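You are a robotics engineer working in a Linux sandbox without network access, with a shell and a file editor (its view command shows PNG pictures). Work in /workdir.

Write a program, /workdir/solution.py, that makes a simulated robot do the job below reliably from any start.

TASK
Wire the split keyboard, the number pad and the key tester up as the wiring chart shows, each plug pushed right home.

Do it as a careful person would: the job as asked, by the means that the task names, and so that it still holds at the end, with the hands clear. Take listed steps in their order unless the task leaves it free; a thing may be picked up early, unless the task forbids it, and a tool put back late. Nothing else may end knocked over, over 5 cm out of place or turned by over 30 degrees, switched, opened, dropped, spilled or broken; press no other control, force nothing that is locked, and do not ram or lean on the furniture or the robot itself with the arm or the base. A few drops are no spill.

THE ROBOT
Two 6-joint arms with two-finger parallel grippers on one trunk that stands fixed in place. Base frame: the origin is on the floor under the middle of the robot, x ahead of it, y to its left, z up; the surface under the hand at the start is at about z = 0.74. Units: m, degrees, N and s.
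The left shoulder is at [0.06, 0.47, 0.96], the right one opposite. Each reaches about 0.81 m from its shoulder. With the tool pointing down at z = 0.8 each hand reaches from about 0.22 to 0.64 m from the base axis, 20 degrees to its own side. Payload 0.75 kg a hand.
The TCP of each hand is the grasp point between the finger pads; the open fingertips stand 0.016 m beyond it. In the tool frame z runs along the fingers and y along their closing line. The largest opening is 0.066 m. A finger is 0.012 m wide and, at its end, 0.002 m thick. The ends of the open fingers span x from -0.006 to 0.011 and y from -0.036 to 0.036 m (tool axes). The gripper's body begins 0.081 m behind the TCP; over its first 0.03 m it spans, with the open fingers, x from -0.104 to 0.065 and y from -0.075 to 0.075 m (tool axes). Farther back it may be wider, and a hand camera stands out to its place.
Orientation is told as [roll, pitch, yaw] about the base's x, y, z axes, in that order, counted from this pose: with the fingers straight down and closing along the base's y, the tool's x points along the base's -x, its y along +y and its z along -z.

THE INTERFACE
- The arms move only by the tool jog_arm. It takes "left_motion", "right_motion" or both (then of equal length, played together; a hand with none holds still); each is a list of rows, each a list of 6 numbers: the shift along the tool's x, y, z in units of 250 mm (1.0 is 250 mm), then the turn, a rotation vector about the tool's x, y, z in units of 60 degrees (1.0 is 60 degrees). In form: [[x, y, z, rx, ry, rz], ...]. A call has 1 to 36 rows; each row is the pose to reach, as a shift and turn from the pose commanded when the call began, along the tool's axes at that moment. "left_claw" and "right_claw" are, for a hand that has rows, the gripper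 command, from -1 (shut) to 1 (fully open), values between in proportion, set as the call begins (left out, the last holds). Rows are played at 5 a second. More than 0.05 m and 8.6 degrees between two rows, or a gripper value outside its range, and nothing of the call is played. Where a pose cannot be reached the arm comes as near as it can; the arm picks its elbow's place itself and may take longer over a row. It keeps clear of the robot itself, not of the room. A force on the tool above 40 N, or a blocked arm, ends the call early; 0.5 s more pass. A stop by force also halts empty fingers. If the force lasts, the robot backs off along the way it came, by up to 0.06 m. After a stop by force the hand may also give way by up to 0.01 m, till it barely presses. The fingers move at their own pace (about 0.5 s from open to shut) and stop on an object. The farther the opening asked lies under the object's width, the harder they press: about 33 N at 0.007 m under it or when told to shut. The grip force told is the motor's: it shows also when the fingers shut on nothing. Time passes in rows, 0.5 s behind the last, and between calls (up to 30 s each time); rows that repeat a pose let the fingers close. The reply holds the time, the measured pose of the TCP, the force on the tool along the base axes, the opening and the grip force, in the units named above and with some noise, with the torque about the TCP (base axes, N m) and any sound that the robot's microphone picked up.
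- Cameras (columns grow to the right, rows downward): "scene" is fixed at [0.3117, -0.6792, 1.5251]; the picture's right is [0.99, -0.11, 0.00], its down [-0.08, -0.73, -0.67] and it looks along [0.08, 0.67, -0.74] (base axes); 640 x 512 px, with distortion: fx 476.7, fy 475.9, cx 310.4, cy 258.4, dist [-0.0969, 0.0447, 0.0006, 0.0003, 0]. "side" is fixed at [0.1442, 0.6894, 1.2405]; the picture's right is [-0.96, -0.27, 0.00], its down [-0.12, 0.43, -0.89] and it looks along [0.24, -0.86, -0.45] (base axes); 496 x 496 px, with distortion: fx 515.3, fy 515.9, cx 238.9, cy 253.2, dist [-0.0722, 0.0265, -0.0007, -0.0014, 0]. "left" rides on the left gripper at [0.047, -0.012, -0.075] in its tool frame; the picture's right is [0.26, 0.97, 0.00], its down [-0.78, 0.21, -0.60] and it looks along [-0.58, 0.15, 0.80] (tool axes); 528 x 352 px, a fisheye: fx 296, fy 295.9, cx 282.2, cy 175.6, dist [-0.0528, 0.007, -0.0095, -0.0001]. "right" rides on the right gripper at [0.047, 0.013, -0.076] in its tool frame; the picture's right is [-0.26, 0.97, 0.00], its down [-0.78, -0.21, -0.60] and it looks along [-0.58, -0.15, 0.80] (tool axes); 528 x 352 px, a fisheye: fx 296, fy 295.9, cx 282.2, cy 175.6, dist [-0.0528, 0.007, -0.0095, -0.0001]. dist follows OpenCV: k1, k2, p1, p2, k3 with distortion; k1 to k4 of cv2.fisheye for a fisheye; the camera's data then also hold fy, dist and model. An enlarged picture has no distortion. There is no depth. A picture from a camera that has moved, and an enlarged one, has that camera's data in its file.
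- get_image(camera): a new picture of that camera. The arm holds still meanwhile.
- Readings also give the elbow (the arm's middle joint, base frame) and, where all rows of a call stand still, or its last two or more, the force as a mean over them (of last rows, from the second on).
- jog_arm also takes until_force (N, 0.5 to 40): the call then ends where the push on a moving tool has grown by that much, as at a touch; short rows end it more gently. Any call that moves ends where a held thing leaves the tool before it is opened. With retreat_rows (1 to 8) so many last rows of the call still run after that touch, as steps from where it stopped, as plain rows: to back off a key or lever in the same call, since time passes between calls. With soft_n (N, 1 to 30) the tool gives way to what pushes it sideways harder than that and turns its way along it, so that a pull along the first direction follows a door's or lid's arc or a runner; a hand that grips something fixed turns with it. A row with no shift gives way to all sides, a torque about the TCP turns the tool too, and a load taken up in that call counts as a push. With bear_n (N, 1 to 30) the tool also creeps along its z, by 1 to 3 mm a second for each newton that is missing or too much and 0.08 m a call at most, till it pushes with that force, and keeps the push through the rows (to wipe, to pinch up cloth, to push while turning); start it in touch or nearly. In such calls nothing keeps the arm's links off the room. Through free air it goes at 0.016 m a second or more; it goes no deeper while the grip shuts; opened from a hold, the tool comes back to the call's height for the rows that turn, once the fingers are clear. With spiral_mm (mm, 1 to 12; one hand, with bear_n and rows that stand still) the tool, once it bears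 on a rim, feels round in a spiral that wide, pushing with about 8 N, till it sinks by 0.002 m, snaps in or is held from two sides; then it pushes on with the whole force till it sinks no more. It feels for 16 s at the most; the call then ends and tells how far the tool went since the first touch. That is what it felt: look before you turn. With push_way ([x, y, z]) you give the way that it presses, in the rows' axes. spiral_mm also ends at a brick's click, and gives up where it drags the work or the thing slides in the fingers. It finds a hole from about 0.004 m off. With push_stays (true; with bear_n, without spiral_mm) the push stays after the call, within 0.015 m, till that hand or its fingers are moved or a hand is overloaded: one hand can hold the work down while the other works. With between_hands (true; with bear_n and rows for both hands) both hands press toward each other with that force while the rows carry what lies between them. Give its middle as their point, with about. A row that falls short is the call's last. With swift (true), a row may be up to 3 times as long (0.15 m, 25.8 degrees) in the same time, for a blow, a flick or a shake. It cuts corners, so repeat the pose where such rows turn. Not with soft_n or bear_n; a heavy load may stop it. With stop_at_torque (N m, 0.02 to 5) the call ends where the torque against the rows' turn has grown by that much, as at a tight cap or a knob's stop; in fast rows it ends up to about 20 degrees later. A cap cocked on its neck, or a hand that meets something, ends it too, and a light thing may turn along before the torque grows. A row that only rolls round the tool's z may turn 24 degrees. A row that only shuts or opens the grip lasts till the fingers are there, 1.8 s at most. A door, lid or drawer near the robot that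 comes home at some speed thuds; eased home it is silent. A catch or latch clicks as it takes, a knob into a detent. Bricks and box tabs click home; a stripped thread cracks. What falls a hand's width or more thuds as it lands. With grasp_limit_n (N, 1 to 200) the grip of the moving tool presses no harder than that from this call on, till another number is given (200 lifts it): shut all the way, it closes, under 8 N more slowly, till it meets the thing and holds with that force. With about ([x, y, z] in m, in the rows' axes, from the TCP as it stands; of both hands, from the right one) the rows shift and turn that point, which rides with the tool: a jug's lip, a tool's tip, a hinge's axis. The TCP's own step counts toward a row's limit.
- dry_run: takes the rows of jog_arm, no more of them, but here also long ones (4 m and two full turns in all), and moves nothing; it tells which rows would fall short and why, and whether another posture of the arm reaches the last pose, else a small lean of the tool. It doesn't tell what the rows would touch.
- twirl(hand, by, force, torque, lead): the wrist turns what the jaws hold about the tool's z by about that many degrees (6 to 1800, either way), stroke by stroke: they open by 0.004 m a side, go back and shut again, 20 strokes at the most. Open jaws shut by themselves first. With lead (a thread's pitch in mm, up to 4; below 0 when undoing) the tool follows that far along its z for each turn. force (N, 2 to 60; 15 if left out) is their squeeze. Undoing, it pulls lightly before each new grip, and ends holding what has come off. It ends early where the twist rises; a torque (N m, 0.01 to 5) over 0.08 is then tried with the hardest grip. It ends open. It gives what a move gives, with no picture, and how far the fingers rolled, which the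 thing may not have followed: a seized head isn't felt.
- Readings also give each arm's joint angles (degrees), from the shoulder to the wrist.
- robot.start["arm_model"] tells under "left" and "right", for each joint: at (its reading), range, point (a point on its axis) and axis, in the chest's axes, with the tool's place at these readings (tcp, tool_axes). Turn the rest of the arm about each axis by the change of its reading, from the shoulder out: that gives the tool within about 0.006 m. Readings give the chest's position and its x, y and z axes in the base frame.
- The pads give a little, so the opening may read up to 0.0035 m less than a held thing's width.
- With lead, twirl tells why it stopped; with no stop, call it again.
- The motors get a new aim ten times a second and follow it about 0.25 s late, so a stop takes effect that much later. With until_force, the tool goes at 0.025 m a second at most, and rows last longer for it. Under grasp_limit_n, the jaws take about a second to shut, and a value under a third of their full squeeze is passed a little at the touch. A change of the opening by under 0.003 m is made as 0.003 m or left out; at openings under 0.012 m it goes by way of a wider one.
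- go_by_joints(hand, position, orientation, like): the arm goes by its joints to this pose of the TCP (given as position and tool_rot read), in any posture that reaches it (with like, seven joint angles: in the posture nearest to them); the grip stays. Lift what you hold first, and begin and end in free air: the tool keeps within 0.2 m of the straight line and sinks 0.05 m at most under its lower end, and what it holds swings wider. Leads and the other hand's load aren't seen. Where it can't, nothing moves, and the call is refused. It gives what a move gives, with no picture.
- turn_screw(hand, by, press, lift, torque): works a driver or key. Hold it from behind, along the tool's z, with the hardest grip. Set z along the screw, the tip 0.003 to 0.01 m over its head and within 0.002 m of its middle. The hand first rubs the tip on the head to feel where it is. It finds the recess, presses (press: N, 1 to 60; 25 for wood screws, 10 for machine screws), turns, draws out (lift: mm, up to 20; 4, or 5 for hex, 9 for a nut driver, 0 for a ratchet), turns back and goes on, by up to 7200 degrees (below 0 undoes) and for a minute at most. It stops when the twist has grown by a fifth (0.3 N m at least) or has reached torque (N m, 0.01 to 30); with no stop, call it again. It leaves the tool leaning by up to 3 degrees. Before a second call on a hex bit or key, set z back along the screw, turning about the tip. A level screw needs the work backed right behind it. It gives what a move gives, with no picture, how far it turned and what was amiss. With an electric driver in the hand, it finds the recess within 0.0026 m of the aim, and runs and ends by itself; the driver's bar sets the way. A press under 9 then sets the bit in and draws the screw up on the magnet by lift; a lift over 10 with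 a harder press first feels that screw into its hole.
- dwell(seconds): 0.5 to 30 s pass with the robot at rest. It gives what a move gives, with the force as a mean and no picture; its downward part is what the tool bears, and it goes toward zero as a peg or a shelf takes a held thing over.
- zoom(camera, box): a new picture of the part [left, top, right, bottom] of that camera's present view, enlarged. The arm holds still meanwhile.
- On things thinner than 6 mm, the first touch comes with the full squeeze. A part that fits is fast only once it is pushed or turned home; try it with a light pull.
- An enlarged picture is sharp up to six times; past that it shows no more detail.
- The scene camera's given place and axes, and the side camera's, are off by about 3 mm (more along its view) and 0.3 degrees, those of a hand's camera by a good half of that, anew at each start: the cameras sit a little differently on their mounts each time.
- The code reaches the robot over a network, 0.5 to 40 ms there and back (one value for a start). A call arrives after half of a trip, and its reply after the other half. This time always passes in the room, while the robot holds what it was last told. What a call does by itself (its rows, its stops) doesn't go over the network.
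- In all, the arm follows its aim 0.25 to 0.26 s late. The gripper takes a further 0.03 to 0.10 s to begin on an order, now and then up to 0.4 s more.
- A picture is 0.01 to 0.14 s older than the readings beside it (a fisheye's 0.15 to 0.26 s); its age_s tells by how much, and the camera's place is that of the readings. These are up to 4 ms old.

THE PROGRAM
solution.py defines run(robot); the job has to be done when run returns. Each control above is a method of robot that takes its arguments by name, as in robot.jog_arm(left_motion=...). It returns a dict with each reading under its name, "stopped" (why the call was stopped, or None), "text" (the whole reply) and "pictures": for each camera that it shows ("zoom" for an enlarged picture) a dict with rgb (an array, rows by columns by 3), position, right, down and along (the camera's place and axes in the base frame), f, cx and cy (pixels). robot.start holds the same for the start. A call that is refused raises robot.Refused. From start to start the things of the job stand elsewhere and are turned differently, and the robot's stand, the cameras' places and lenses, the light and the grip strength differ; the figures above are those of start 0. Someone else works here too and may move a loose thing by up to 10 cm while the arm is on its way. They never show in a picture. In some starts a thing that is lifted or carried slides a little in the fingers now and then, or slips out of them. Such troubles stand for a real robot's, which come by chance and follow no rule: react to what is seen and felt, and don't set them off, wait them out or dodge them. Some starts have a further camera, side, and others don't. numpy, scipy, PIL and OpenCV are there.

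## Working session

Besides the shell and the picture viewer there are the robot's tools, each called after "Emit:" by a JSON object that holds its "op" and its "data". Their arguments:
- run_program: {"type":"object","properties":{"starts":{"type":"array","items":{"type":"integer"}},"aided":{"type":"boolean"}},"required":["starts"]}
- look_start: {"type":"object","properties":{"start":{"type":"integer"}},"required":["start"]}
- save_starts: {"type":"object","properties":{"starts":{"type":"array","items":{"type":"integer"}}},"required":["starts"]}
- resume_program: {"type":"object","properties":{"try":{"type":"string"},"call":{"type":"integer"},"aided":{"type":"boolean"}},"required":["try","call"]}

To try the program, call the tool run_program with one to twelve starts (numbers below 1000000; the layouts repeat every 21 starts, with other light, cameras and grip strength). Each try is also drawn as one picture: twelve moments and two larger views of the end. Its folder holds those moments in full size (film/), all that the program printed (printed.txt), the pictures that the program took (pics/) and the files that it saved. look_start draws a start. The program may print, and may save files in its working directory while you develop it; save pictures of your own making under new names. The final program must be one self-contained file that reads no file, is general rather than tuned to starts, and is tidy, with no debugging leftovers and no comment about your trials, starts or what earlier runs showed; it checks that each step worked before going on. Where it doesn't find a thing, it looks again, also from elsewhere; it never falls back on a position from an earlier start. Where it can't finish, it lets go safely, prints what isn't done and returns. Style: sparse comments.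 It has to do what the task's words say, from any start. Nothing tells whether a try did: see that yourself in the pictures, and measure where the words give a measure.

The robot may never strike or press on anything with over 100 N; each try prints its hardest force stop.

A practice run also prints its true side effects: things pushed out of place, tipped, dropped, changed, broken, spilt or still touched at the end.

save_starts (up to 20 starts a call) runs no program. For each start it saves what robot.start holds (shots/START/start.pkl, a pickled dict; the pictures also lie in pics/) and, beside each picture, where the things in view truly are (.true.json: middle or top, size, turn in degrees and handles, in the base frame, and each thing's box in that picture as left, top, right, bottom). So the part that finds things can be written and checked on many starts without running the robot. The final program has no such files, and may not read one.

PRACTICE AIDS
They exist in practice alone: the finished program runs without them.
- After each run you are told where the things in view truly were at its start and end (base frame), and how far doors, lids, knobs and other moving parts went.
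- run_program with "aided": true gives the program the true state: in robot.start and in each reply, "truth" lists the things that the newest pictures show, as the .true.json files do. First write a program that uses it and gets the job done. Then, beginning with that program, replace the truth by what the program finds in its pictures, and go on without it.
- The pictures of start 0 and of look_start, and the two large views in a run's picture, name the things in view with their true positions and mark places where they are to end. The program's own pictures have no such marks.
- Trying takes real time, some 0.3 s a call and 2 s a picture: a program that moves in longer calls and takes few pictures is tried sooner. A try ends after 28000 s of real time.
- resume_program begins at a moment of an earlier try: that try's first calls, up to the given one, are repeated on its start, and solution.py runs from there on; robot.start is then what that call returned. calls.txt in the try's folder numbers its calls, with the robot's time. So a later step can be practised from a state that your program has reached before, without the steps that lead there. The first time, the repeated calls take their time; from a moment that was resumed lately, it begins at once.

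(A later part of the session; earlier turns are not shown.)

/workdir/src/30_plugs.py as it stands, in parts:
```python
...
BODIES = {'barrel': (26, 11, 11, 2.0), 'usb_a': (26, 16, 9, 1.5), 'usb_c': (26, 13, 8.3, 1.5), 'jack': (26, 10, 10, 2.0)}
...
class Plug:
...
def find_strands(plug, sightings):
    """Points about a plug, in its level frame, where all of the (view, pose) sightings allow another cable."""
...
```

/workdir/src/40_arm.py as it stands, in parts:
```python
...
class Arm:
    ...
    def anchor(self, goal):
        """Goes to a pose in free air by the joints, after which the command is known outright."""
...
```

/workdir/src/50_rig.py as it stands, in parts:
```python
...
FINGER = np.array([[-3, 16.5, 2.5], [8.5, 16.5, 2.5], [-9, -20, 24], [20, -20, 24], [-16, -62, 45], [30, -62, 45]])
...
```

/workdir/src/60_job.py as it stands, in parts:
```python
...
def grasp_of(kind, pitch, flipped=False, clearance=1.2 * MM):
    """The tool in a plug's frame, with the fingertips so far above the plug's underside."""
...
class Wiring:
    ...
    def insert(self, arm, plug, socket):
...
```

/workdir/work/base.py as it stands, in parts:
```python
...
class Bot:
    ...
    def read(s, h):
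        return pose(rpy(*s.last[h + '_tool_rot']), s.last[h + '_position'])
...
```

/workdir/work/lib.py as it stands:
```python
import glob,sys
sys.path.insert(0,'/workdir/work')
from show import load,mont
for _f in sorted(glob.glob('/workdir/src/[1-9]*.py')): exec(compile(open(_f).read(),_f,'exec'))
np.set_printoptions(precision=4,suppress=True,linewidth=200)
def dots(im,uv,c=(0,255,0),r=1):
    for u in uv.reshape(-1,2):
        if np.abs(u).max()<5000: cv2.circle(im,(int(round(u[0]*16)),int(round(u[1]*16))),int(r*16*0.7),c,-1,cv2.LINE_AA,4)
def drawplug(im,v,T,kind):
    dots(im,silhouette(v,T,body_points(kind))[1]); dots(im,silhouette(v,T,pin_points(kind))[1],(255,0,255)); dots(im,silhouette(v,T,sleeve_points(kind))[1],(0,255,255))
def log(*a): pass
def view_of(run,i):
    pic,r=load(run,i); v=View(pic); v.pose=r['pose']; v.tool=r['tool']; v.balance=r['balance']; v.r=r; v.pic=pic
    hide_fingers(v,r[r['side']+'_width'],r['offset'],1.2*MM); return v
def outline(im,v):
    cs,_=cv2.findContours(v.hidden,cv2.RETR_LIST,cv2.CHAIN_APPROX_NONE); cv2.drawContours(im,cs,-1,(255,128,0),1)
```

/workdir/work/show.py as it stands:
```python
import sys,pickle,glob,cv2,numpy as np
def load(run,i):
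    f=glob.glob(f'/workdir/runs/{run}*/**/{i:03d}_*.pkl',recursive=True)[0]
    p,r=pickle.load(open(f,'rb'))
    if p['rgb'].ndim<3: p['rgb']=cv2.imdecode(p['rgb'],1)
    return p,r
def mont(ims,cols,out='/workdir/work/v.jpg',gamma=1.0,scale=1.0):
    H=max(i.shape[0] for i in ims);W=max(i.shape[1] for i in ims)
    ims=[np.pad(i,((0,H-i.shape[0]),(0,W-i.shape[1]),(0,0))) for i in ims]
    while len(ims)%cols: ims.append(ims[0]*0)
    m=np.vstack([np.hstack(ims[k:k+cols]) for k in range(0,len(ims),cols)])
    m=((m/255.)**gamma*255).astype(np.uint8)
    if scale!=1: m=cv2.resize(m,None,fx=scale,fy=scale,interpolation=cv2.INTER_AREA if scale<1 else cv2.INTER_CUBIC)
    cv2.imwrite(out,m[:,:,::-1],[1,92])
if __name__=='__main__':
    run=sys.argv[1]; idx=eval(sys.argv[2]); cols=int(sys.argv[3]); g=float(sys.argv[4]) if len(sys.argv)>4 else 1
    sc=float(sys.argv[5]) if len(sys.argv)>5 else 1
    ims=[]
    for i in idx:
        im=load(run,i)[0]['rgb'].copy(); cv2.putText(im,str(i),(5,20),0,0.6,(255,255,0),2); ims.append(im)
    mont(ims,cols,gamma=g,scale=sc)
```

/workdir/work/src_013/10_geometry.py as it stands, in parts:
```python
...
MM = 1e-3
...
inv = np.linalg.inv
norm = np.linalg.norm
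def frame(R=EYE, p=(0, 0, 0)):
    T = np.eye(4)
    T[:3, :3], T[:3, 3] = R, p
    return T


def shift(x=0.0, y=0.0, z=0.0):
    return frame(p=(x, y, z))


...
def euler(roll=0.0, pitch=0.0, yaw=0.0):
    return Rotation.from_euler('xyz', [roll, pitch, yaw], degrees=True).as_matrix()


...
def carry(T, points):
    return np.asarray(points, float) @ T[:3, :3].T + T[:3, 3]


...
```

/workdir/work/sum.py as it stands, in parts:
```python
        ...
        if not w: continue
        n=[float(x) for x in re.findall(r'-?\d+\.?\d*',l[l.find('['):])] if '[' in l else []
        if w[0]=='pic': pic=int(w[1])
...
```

View /workdir/work/v.jpg

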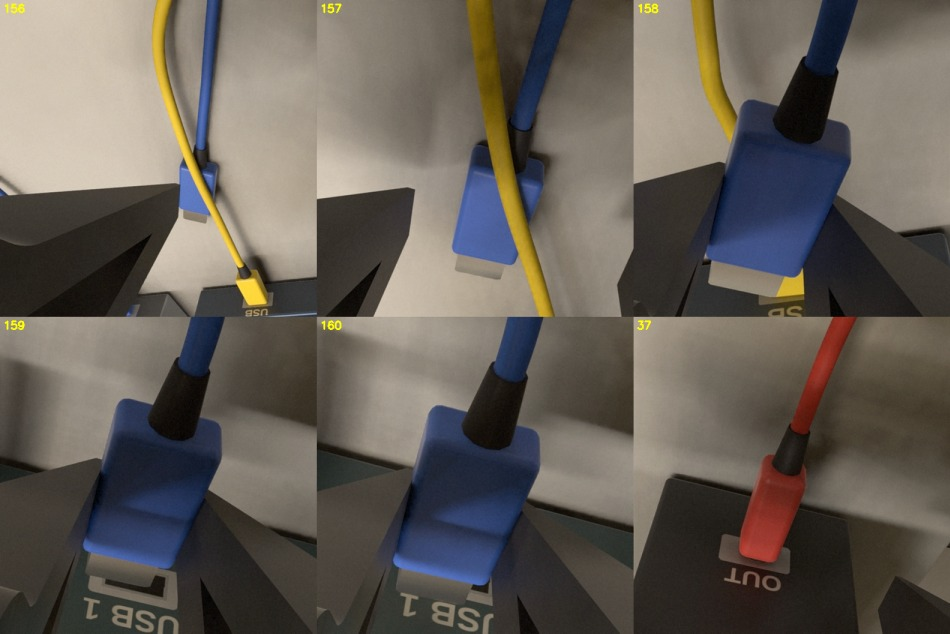

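```bash
cd /workdir && f(){ awk "/^pic $2 /,/^pic $3 /" runs/$1/log.txt | grep -E "glide|press|TIP" | sed -E 's/sock.*TIP/T/; s/  +/ /g' | cut -c1-60 | paste -sd' ' | sed 's/pressed/\npressed/g' | cut -c1-900; }; f 017_start1 27 58; echo; f 016_start20 66 100; echo; f 016_start5 86 115
```

```text
 T [-26.6 2.7 -1.1] [0.2 0. -0.2]  T [-15.6 1.3 -4.1] [0.3 0. 0.4]  T [-6.9 -0.2 -0.1] [0.1 0.2 0.6]  glide -6.5 [-6.9 -0.2 -0.1]  glide -4.5 [-5.3 1.3 -0.8]  T [-3.4 0.6 -0.8] [0.1 0.1 0.6]  glide -3.5 [-3.4 0.6 -0.8]  glide -3 [-1.9 -0.5 1.3]  glide -2.5 [-4.4 2.7 -3.5]  glide -2.5 [-3.2 1.8 -1.8]  T [-0.7 -1.2 -0.3] [0.6 0.1 0.6]  press 3 [-0.7 -1.2 -0.3] [-4.3 2.7 2.8]  T [-0.4 -1.8 -1.5] [-0. 0.2 -0.3]  press 7 [-0.4 -1.8 -1.5] [1.2 -4.2 -2.2]  T [-0.6 -1.7 -1.2] [0. 0.3 -0.3]  press 11 [-0.6 -1.7 -1.2] [-6.5 -2.4 -2.4]  T [-0.5 -1.7 -1. ] [0. 0.2 -0. ]  press 15 [-0.5 -1.7 -1. ] [-9.4 -2.8 -2.8]  T [-0.5 -1.7 -1. ] [0.1 0.1 -0.2]  press 18 [-0.5 -1.7 -1. ] [-12.6 -2.9 -1. ]  T [-0.4 -1.9 -1.2] [0.3 0.3 2. ]  press 21 [-0.4 -1.9 -1.2] [-17.8 1.3 -3.4]  T [-0.5 -2. -1. ] [0.7 0.2 -0.1]  press 24 [-0.5 -2. -1. ] [-18.9 -2.1 0.2]  
pressed 24 [-0.5 -2. -1. ] 0  T [-13.7 -4.5 -1.5] [1.1 0. -0.6]  T [-11.7 -1.5 -2. ] [0.2 0. -0. ]  T [-6.9 1.9 -3.1] [0.6 0. 0.1]  glide -6.5 [-6.9 1.9 -3.1]  glide -4.5 [-5.6 1.4 -0.1]  T [-4.4 2.1 -1.4] [0.7 -0.1 0.1]  glide -3.5 [-4.4 2.1 -1.4]  glide -3 [-4.2 2.5 -1.9]  glide -2.5 [-3.7 2.6 -1.8]  glide -2.5 [-4. 1.8 -2. ]  T [-0.9 1.2 -1.5] [1.2 -0.6 -0.2]  press 3 [-0.9 1.2 -1.5] [-4. 3.1 0.4]  T [-0.8 1.6 -1.2] [0.4 0.4 -0.2]  press 7 [-0.8 1.6 -1.2] [-2.1 -2.5 -2.8]  T [-0.9 1.6 -0.7] [0.5 0.6 -0.3]  press 11 [-0.9 1.6 -0.7] [-9.2 3.4 -2.1]  T [-0.8 1.6 -0.7] [0.4 0.5 0.1]  press 15 [-0.8 1.6 -0.7] [-8.5 -3.6 -2.4]  T [-0.8 1.6 -0.7] [0.3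 0.4 0.1]  press 18 [-0.8 1.6 -0.7] [-11.9 -3.5 -4.5]  T [-0.8 1.6 -0.6] [0.3 0.4 0.2]  press 21 [-0.8 1.6 -0.6] [-18.2 1.8 -3.5]  T [-0.8 1.6 -0.6] [0.4 0.5 0.3]  press 24 [-0.8 1.6 -0.6] [-20.3 1.1 -1.5]  
pressed 24 [-0.8 1.6 -0.6] 0  T [-14.2 3.9 2.9] [1.2 0.3 -0.3]  T [-13. -0. 0.9] [0.3 0. -0.4]  T [-6.9 0.3 -1.7] [-0.1 0.2 -0.2]  glide -6.5 [-6.9 0.3 -1.7]  glide -4.5 [-5.9 1. -1.2]  T [-4.3 0.6 -0.6] [0.2 0.2 -0.1]  glide -3.5 [-4.3 0.6 -0.6]  T [-0.7 -1.6 0.3] [0.2 -2.3 -0.2]  press 3 [-0.7 -1.6 0.3] [-5.4 3. 2.5]  T [-0.6 -1.6 0.2] [0. 0.1 -0.7]  press 7 [-0.6 -1.6 0.2] [-6.1 2.9 2.5]  T [0. -0.9 0.6] [0.2 0.2 -0.5]  press 11 [0. -0.9 0.6] [-8.6 2.1 0. ]  T [1.8 0.5 0.4] [-0.3 -0.1 -0.1]  press 15 [1.8 0.5 0.4] [-9.5 -0.6 2.7]  
pressed 15 [5.5 1.4 0.8] 1

 T [-25.9 -0. -0.9] [-0.1 -0.2 0.1]  T [-12.5 -2. -3.5] [0.1 -0.1 0.2]  T [-5.9 1.9 0.7] [0.3 -0.3 -0.4]  glide -6.5 [-5.9 1.9 0.7]  glide -4.5 [-4.6 -1.7 -1.4]  T [-3.5 -0.9 0.6] [0.2 0.3 -1.1]  glide -3.5 [-3.5 -0.9 0.6]  glide -3 [-3.5 -1.3 0.6]  glide -2.5 [-3. -0.8 1. ]  glide -2.5 [-2.6 -0.8 1.5]  T [-2.8 1.2 0.7] [0.5 0.4 -1.6]  press 3 [-2.8 1.2 0.7] [-1.4 -3.4 0.6]  T [-1.5 2. 0.6] [-0.5 0.1 0.3]  press 7 [-1.5 2. 0.6] [1.5 4.9 -3.3]  press 11 [-1.2 -0.7 1.8] [-2.9 5.6 -2.5]  press 15 [-1.3 -0.7 1.8] [-12.3 -0.9 0.3]  press 18 [-1.1 -0.5 1.7] [-18. -2.7 1.7]  T [-0.8 -3.6 1.5] [-0.1 0.3 -0.8]  press 21 [-0.8 -3.6 1.5] [-22. -2.4 5.4]  
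pressed 21 [-0.8 -3.6 1.5] 0  T [-12.5 -2.9 5.4] [-0. 0.9 -1.2]  T [-11.9 -2.8 -2.5] [-0.6 0.5 -0.2]  T [-4.3 3.4 2.3] [-0.3 -0.4 0.4]  glide -6.5 [-4.3 3.4 2.3]  glide -4.5 [-7.3 -1.6 -0.6]  T [-3.4 -4.4 1.3] [-0.8 -0. -0.1]  glide -3.5 [-3.4 -4.4 1.3]  glide -3 [-4.4 -0.9 1.8]  glide -2.5 [-3.6 -0.2 1.3]  glide -2.5 [-3.3 -0.3 0.4]  T [-2.9 -0.5 0.7] [-0.6 -0.5 -0. ]  press 3 [-2.9 -0.5 0.7] [-3.3 -2.8 1.9]  T [-2. 0.8 0.5] [-0.3 -0.4 0.3]  press 7 [-2. 0.8 0.5] [-4.3 -1.7 5.3]  T [-1.3 3.2 0.9] [-0.4 -0. 0.7]  press 11 [-1.3 3.2 0.9] [-7.4 0.1 0.1]  
pressed 11 [-1.3 3.2 0.9] 0  T [-17.7 -0.3 0.1] [-0.5 -0.2 1. ]  T [-13.8 -2.8 0.6] [-0.5 0.4 0.4]  T [-6. 1.4 1.6] [0.3 -0.3 -0.3]  glide -6.5 [-6. 1.4 1.6]  glide -4.5 [-4.8 0.6 0.9]  T [-3.3 0.3 0.8] [0.6 -0.7 -0.5]  glide -3.5 [-3.3 0.3 0.8]  glide -3 [-2.5 -0.1 0.5]  T [-2.3 1.3 0.7] [1.1 -1.1 -0.7]  press 3 [-2.3 1.3 0.7] [-4.7 -3.8 2.3]  T [-1.5 1.3 0.6] [0.3 -0.1 -0. ]  press 7 [-1.5 1.3 0.6] [-4.5 -2.6 1.6]  T [-0.1 2.9 0.5] [0.3 -0.2 -0.1]  press 11 [-0.1 2.9 0.5] [-6.3 -0.3 2.4]  
pressed 11 [-0.1 2.9 0.5] 0  T [-16.2 2.1 -0.5] [0.4 -0.3 -0. ]  T [-14.1 0.5 -2.1] [0.1 0.4 0.3]  T [-6.6 1.5 1. ] [0.2 -0.3 -0.7]  glide -6.5 [-6.6 1.5 1. ]  glide -4.5 [-5.9 1.3 -0.9]  T [-2.8 3. 1.3] [0.6 -0.5 -1. ]  glide -3.5 [-2.8 3. 1.3]  glide -3 [-3.2 -0.8 -1.4]  glide -2.5 [-1.8 -0. -0. ]  T [-0.9 0.2 0.4] [0.6 -1. -1.3]  press 3 [-0.9 0.2 0.4] [-4. -4. 1.9]  T [-0.4 1.9 0.3] [-0. -0.2 -0.1]  press 7 [-0.4 1.9 0.3] [-7.1 -3.6 3.8]  T [-0.1 2.9 0.5] [0.3 0.1 0.5]  press 11 [-0.1 2.9 0.5] [-3. 6.2 -2. ]  
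pressed 11 [-0.1 2.9 0.5] 0  T [-15.1 0.3 1.8] [0.7 -0.1 0.5]

 T [-14.8 -8.1 4. ] [-0.4 -0.8 -0.1]  T [-14.8 -0.3 -6.1] [0.4 0.6 -0.7]  T [-4.6 -1.6 -0.1] [0.2 0.3 0.4]  glide -6.5 [-4.6 -1.6 -0.1]  glide -4.5 [-4.2 -1.3 1. ]  T [-3.5 -0.5 0.1] [0. 0.2 0.3]  glide -3.5 [-3.5 -0.5 0.1]  T [-1.1 -4.1 -0.7] [-0.4 0.5 0.7]  press 3 [-1.1 -4.1 -0.7] [-9.1 3.4 1.3]  
pressed 3 [-1.1 -4.1 -0.7] 0  T [-13.4 -6.6 0.4] [-0.7 0.2 0.9]  T [-11.2 -0.3 1.2] [-0.2 -0.2 -0.1]  T [-7.2 1.5 -2.7] [0. -0. 0.4]  glide -6.5 [-7.2 1.5 -2.7]  glide -4.5 [-1. -2.2 3.8]  T [-4.8 0.9 -2.1] [-0.1 -0.3 0.4]  glide -3.5 [-4.8 0.9 -2.1]  glide -3 [-1.6 -2.6 3.3]  glide -2.5 [-3. 1.4 -2.3]  glide -2.5 [-1.7 -3.5 2.4]  T [-1.2 -5. 0.2] [-0.3 0.1 0.6]  press 3 [-1.2 -5. 0.2] [-6. 1.6 1.1]  
pressed 3 [-1.2 -5. 0.2] 0  T [-15.3 -8.5 -0.9] [-0. 0.2 0.3]  T [-12.1 -0.1 -1.2] [0.1 0.1 -0. ]  T [-6.6 0.3 -0.6] [-0. 0.1 0.3]  glide -6.5 [-6.6 0.3 -0.6]  glide -4.5 [-4.7 -0.9 1.2]  T [-3.3 -0.9 1.4] [-0.4 -0.3 0.3]  glide -3.5 [-3.3 -0.9 1.4]  glide -3 [-2.9 -0.6 0.4]  T [-1.8 -1.6 0.7] [-0.5 -0.4 0.5]  press 3 [-1.8 -1.6 0.7] [-5.4 1.9 1.1]  T [-0.3 -0.5 0.3] [-0.2 0. -0.2]  press 7 [-0.3 -0.5 0.3] [-5.4 -0.4 0.8]  T [1.3 0.4 -0. ] [-0.2 0.1 0.1]  press 11 [1.3 0.4 -0. ] [-6.9 -1.8 -2.3]  T [2.5 0.2 -0. ] [0.1 -0.1 0.1]  press 15 [2.5 0.2 -0. ] [-11.3 0. -2.5]  press 18 [4. 0. 0.] [-15.7 0.1 -1.7]  
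pressed 18 [8.2 -0.2 -0.2] 1
```

```bash
cd /workdir
ls shots/0/pics; python3 - <<'E'
import cv2,numpy as np,glob,sys
sys.path.insert(0,'/workdir/work')
from show import mont
import pickle
ims=[]
for s in range(21):
    d=pickle.load(open(f'/workdir/shots/{s}/start.pkl','rb'))
    im=np.asarray(d['pictures']['left']['rgb'])[0:230,90:440].copy()
    cv2.putText(im,str(s),(5,20),0,0.6,(255,0,255),2); ims.append(im)
mont(ims,5,gamma=0.8,scale=0.95)
E
```

```text
000_left.json
000_left.png
000_left.true.json
000_right.json
000_right.png
000_right.true.json
000_scene.json
000_scene.png
000_scene.true.json
000_side.json
000_side.png
000_side.true.json
```

View /workdir/work/v.jpg

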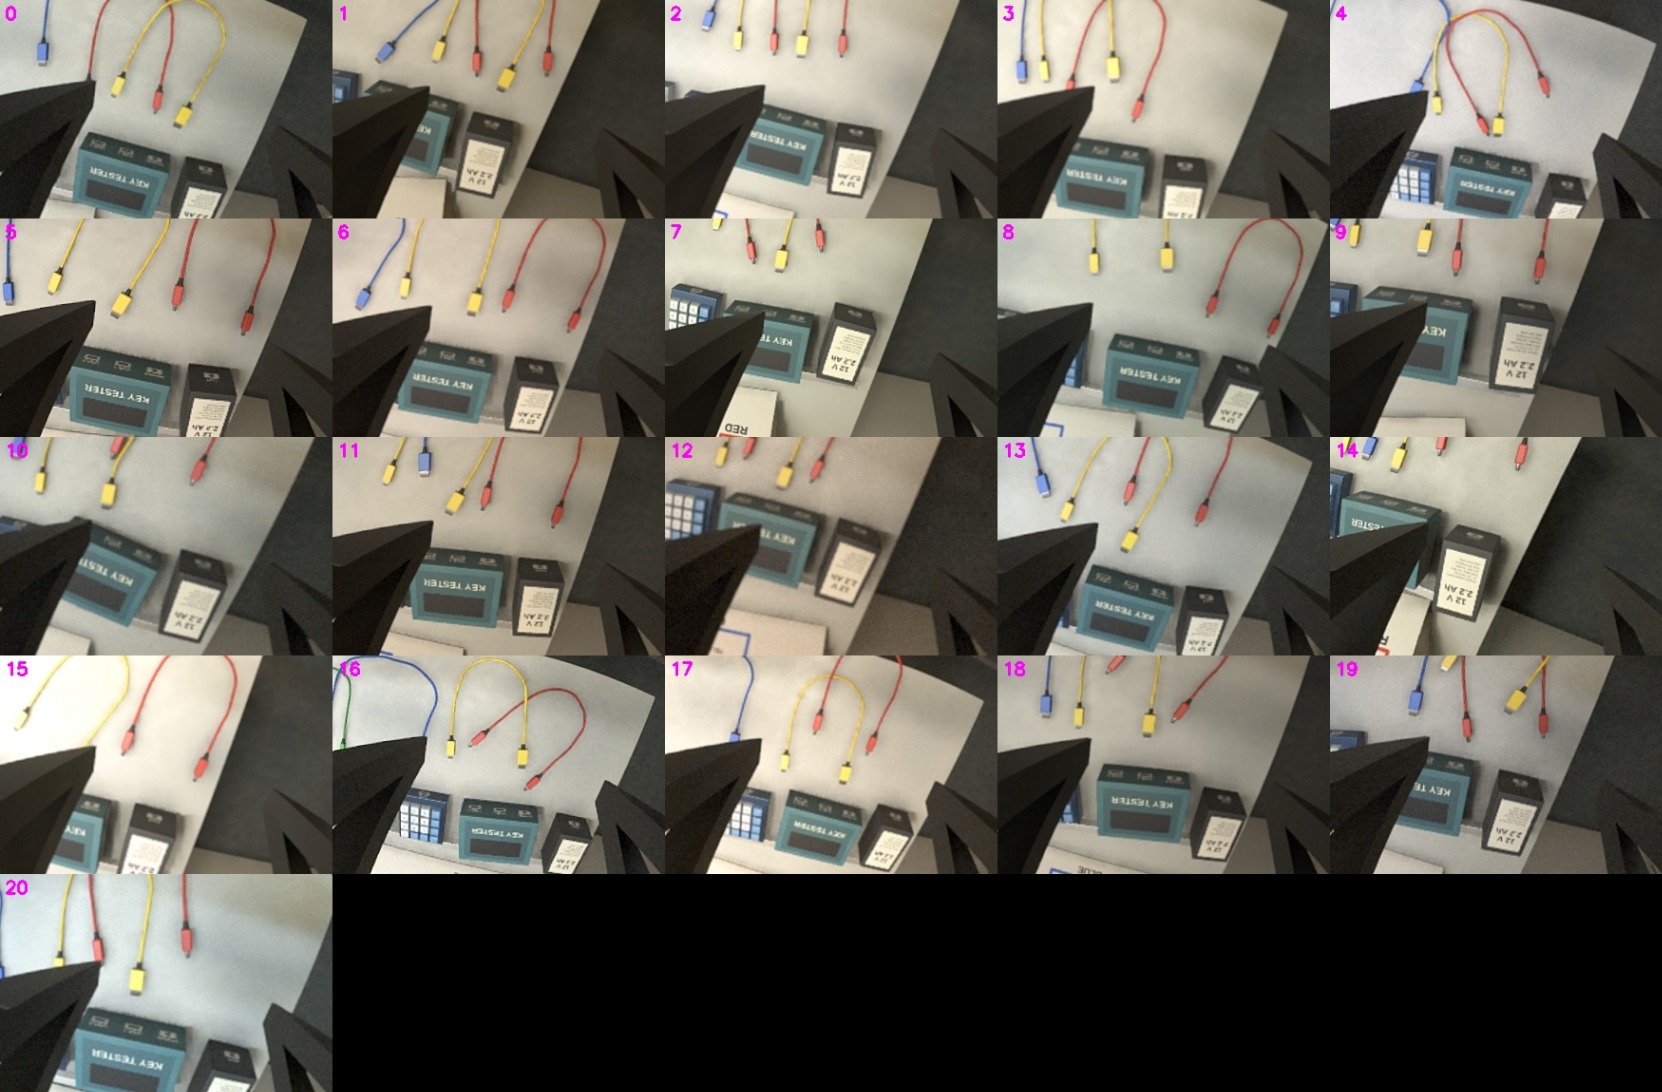

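```bash
cd /workdir/work && cat > t_caught.py <<'E'
from lib import *
import re,os
def nums(l): return [float(x) for x in re.findall(r'-?\d+\.?\d*',l[l.find('['):])]
for d in sorted(glob.glob('/workdir/runs/01[567]_*')):
    run=os.path.basename(d); L=open(d+'/log.txt').read().split('\n'); out=[]
    for k,l in enumerate(L):
        if l.startswith('JOB') and '[' in l: pitch=float(l.split()[-3])
        if l.startswith('  strands') and int(l.split()[1])>0:
            pics=[j for j in range(k-12,k) if L[j].startswith('pic') and L[j+1].startswith('  plug')]
            if len(pics)<2: continue
            def pl(j,ref=None):
                c=[]
                while L[j+1].startswith('  plug'): j+=1; c.append(L[j])
                c=max(c,key=lambda l:nums(l)[-1]+nums(l)[-2]-(0 if ref is None else 10*norm(np.array(nums(l)[:3])*MM-ref[:3,3])))
                n=nums(c); return c.split()[1:3],frame(euler(*n[3:6]),np.array(n[:3])*MM)
            sort,P=pl(pics[-1]); _,F=pl(pics[-2],P)
            i=int(L[pics[-1]].split()[1])
            if run=='017_start1' and i>190 or run=='017_start2' and i>175: continue
            plug=Plug(*sort,P,0)
            st=find_strands(plug,[(view_of(run,int(L[pics[-2]].split()[1])),F),(view_of(run,i),P)])
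            g=grasp_of(plug.kind,pitch); op=BODIES[plug.kind][1]*MM+0.009
            def caught(offset):
                x, y, z = carry(inv(shift(offset) @ g), st).T / MM
                edges = [np.interp(-z, -FINGER[k::2, 1], FINGER[k::2, 0]) for k in (0, 1)]
                return ((x > edges[0] - 2) & (x < edges[1] + 2) & (np.abs(y) < op / 2 / MM + 3)).sum()
            c=[caught(o*MM) for o in range(-30,13,6)]
            if c[5]>10: 
                res=[x for x in L[k:k+5] if 'grip' in x][:1]
                print(run[2:],i,sort[0],c,l.split()[2][:4],res[0].split()[1] if res else '')
E
python3 t_caught.py | sed 's/np.int64(\([0-9]*\))/\1/g'
```

```text
5_start0 76 blue [164, 206, 237, 297, 410, 540, 605, 644] -12. 14.8
5_start7 129 blue [1076, 1626, 1627, 1475, 999, 497, 358, 253] 12.0 15.7
5_start7 149 blue [361, 314, 184, 148, 191, 278, 361, 443] -12. 14.8
6_start15 85 blue [14, 10, 24, 62, 120, 207, 269, 363] -24. 14.9
6_start15 100 green [562, 346, 263, 253, 229, 170, 129, 74] 12.0 8.9
6_start15 132 blue [29, 21, 3, 0, 0, 17, 102, 290] -6.0 11.9
6_start20 54 red [24, 18, 13, 5, 3, 99, 392, 915] -6.0 9.9
6_start20 118 green [355, 452, 535, 477, 333, 150, 5, 0] 6.0 9.0
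6_start20 137 green [52, 12, 8, 4, 9, 155, 372, 634] -12. 9.0
6_start3 72 yellow [56, 19, 2, 1, 0, 12, 76, 179] -6.0 12.0
6_start3 109 blue [0, 0, 0, 0, 1, 20, 74, 159] -6.0 14.9
7_start1 171 yellow [580, 534, 295, 243, 191, 299, 477, 516] -18. 16.8
7_start1 176 yellow [282, 191, 92, 135, 227, 326, 383, 329] -18. 16.8
7_start1 181 yellow [336, 258, 173, 232, 346, 417, 421, 293] -18. 16.6
7_start1 186 yellow [359, 270, 217, 310, 414, 449, 400, 240] 12.0 16.8
7_start2 129 green [28, 6, 9, 143, 384, 682, 908, 950] -18. 8.8
7_start4 42 red [581, 513, 544, 491, 179, 25, 9, 0] 12.0 9.9
7_start4 177 yellow [765, 771, 583, 454, 335, 190, 64, 1] 12.0 7.2
7_start4 194 red [328, 196, 194, 182, 210, 327, 620, 973] -12. 11.9
7_start4 198 yellow [1042, 1315, 1491, 1314, 883, 478, 78, 0] 12.0 14.8
7_start4 218 red [81, 5, 0, 0, 3, 52, 175, 376] -12. 9.9
7_start4 244 yellow [718, 563, 371, 343, 358, 362, 323, 257] 12.0 0.0
7_start4 254 yellow [654, 599, 556, 499, 443, 415, 407, 399] 12.0 11.9
7_start4 273 yellow [1456, 1267, 873, 773, 747, 789, 888, 995] -6.0 11.9
7_start6 157 blue [456, 403, 420, 422, 421, 416, 409, 357] 12.0 14.8
7_start8 72 yellow [88, 46, 112, 239, 376, 499, 480, 430] -24. 15.0
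```

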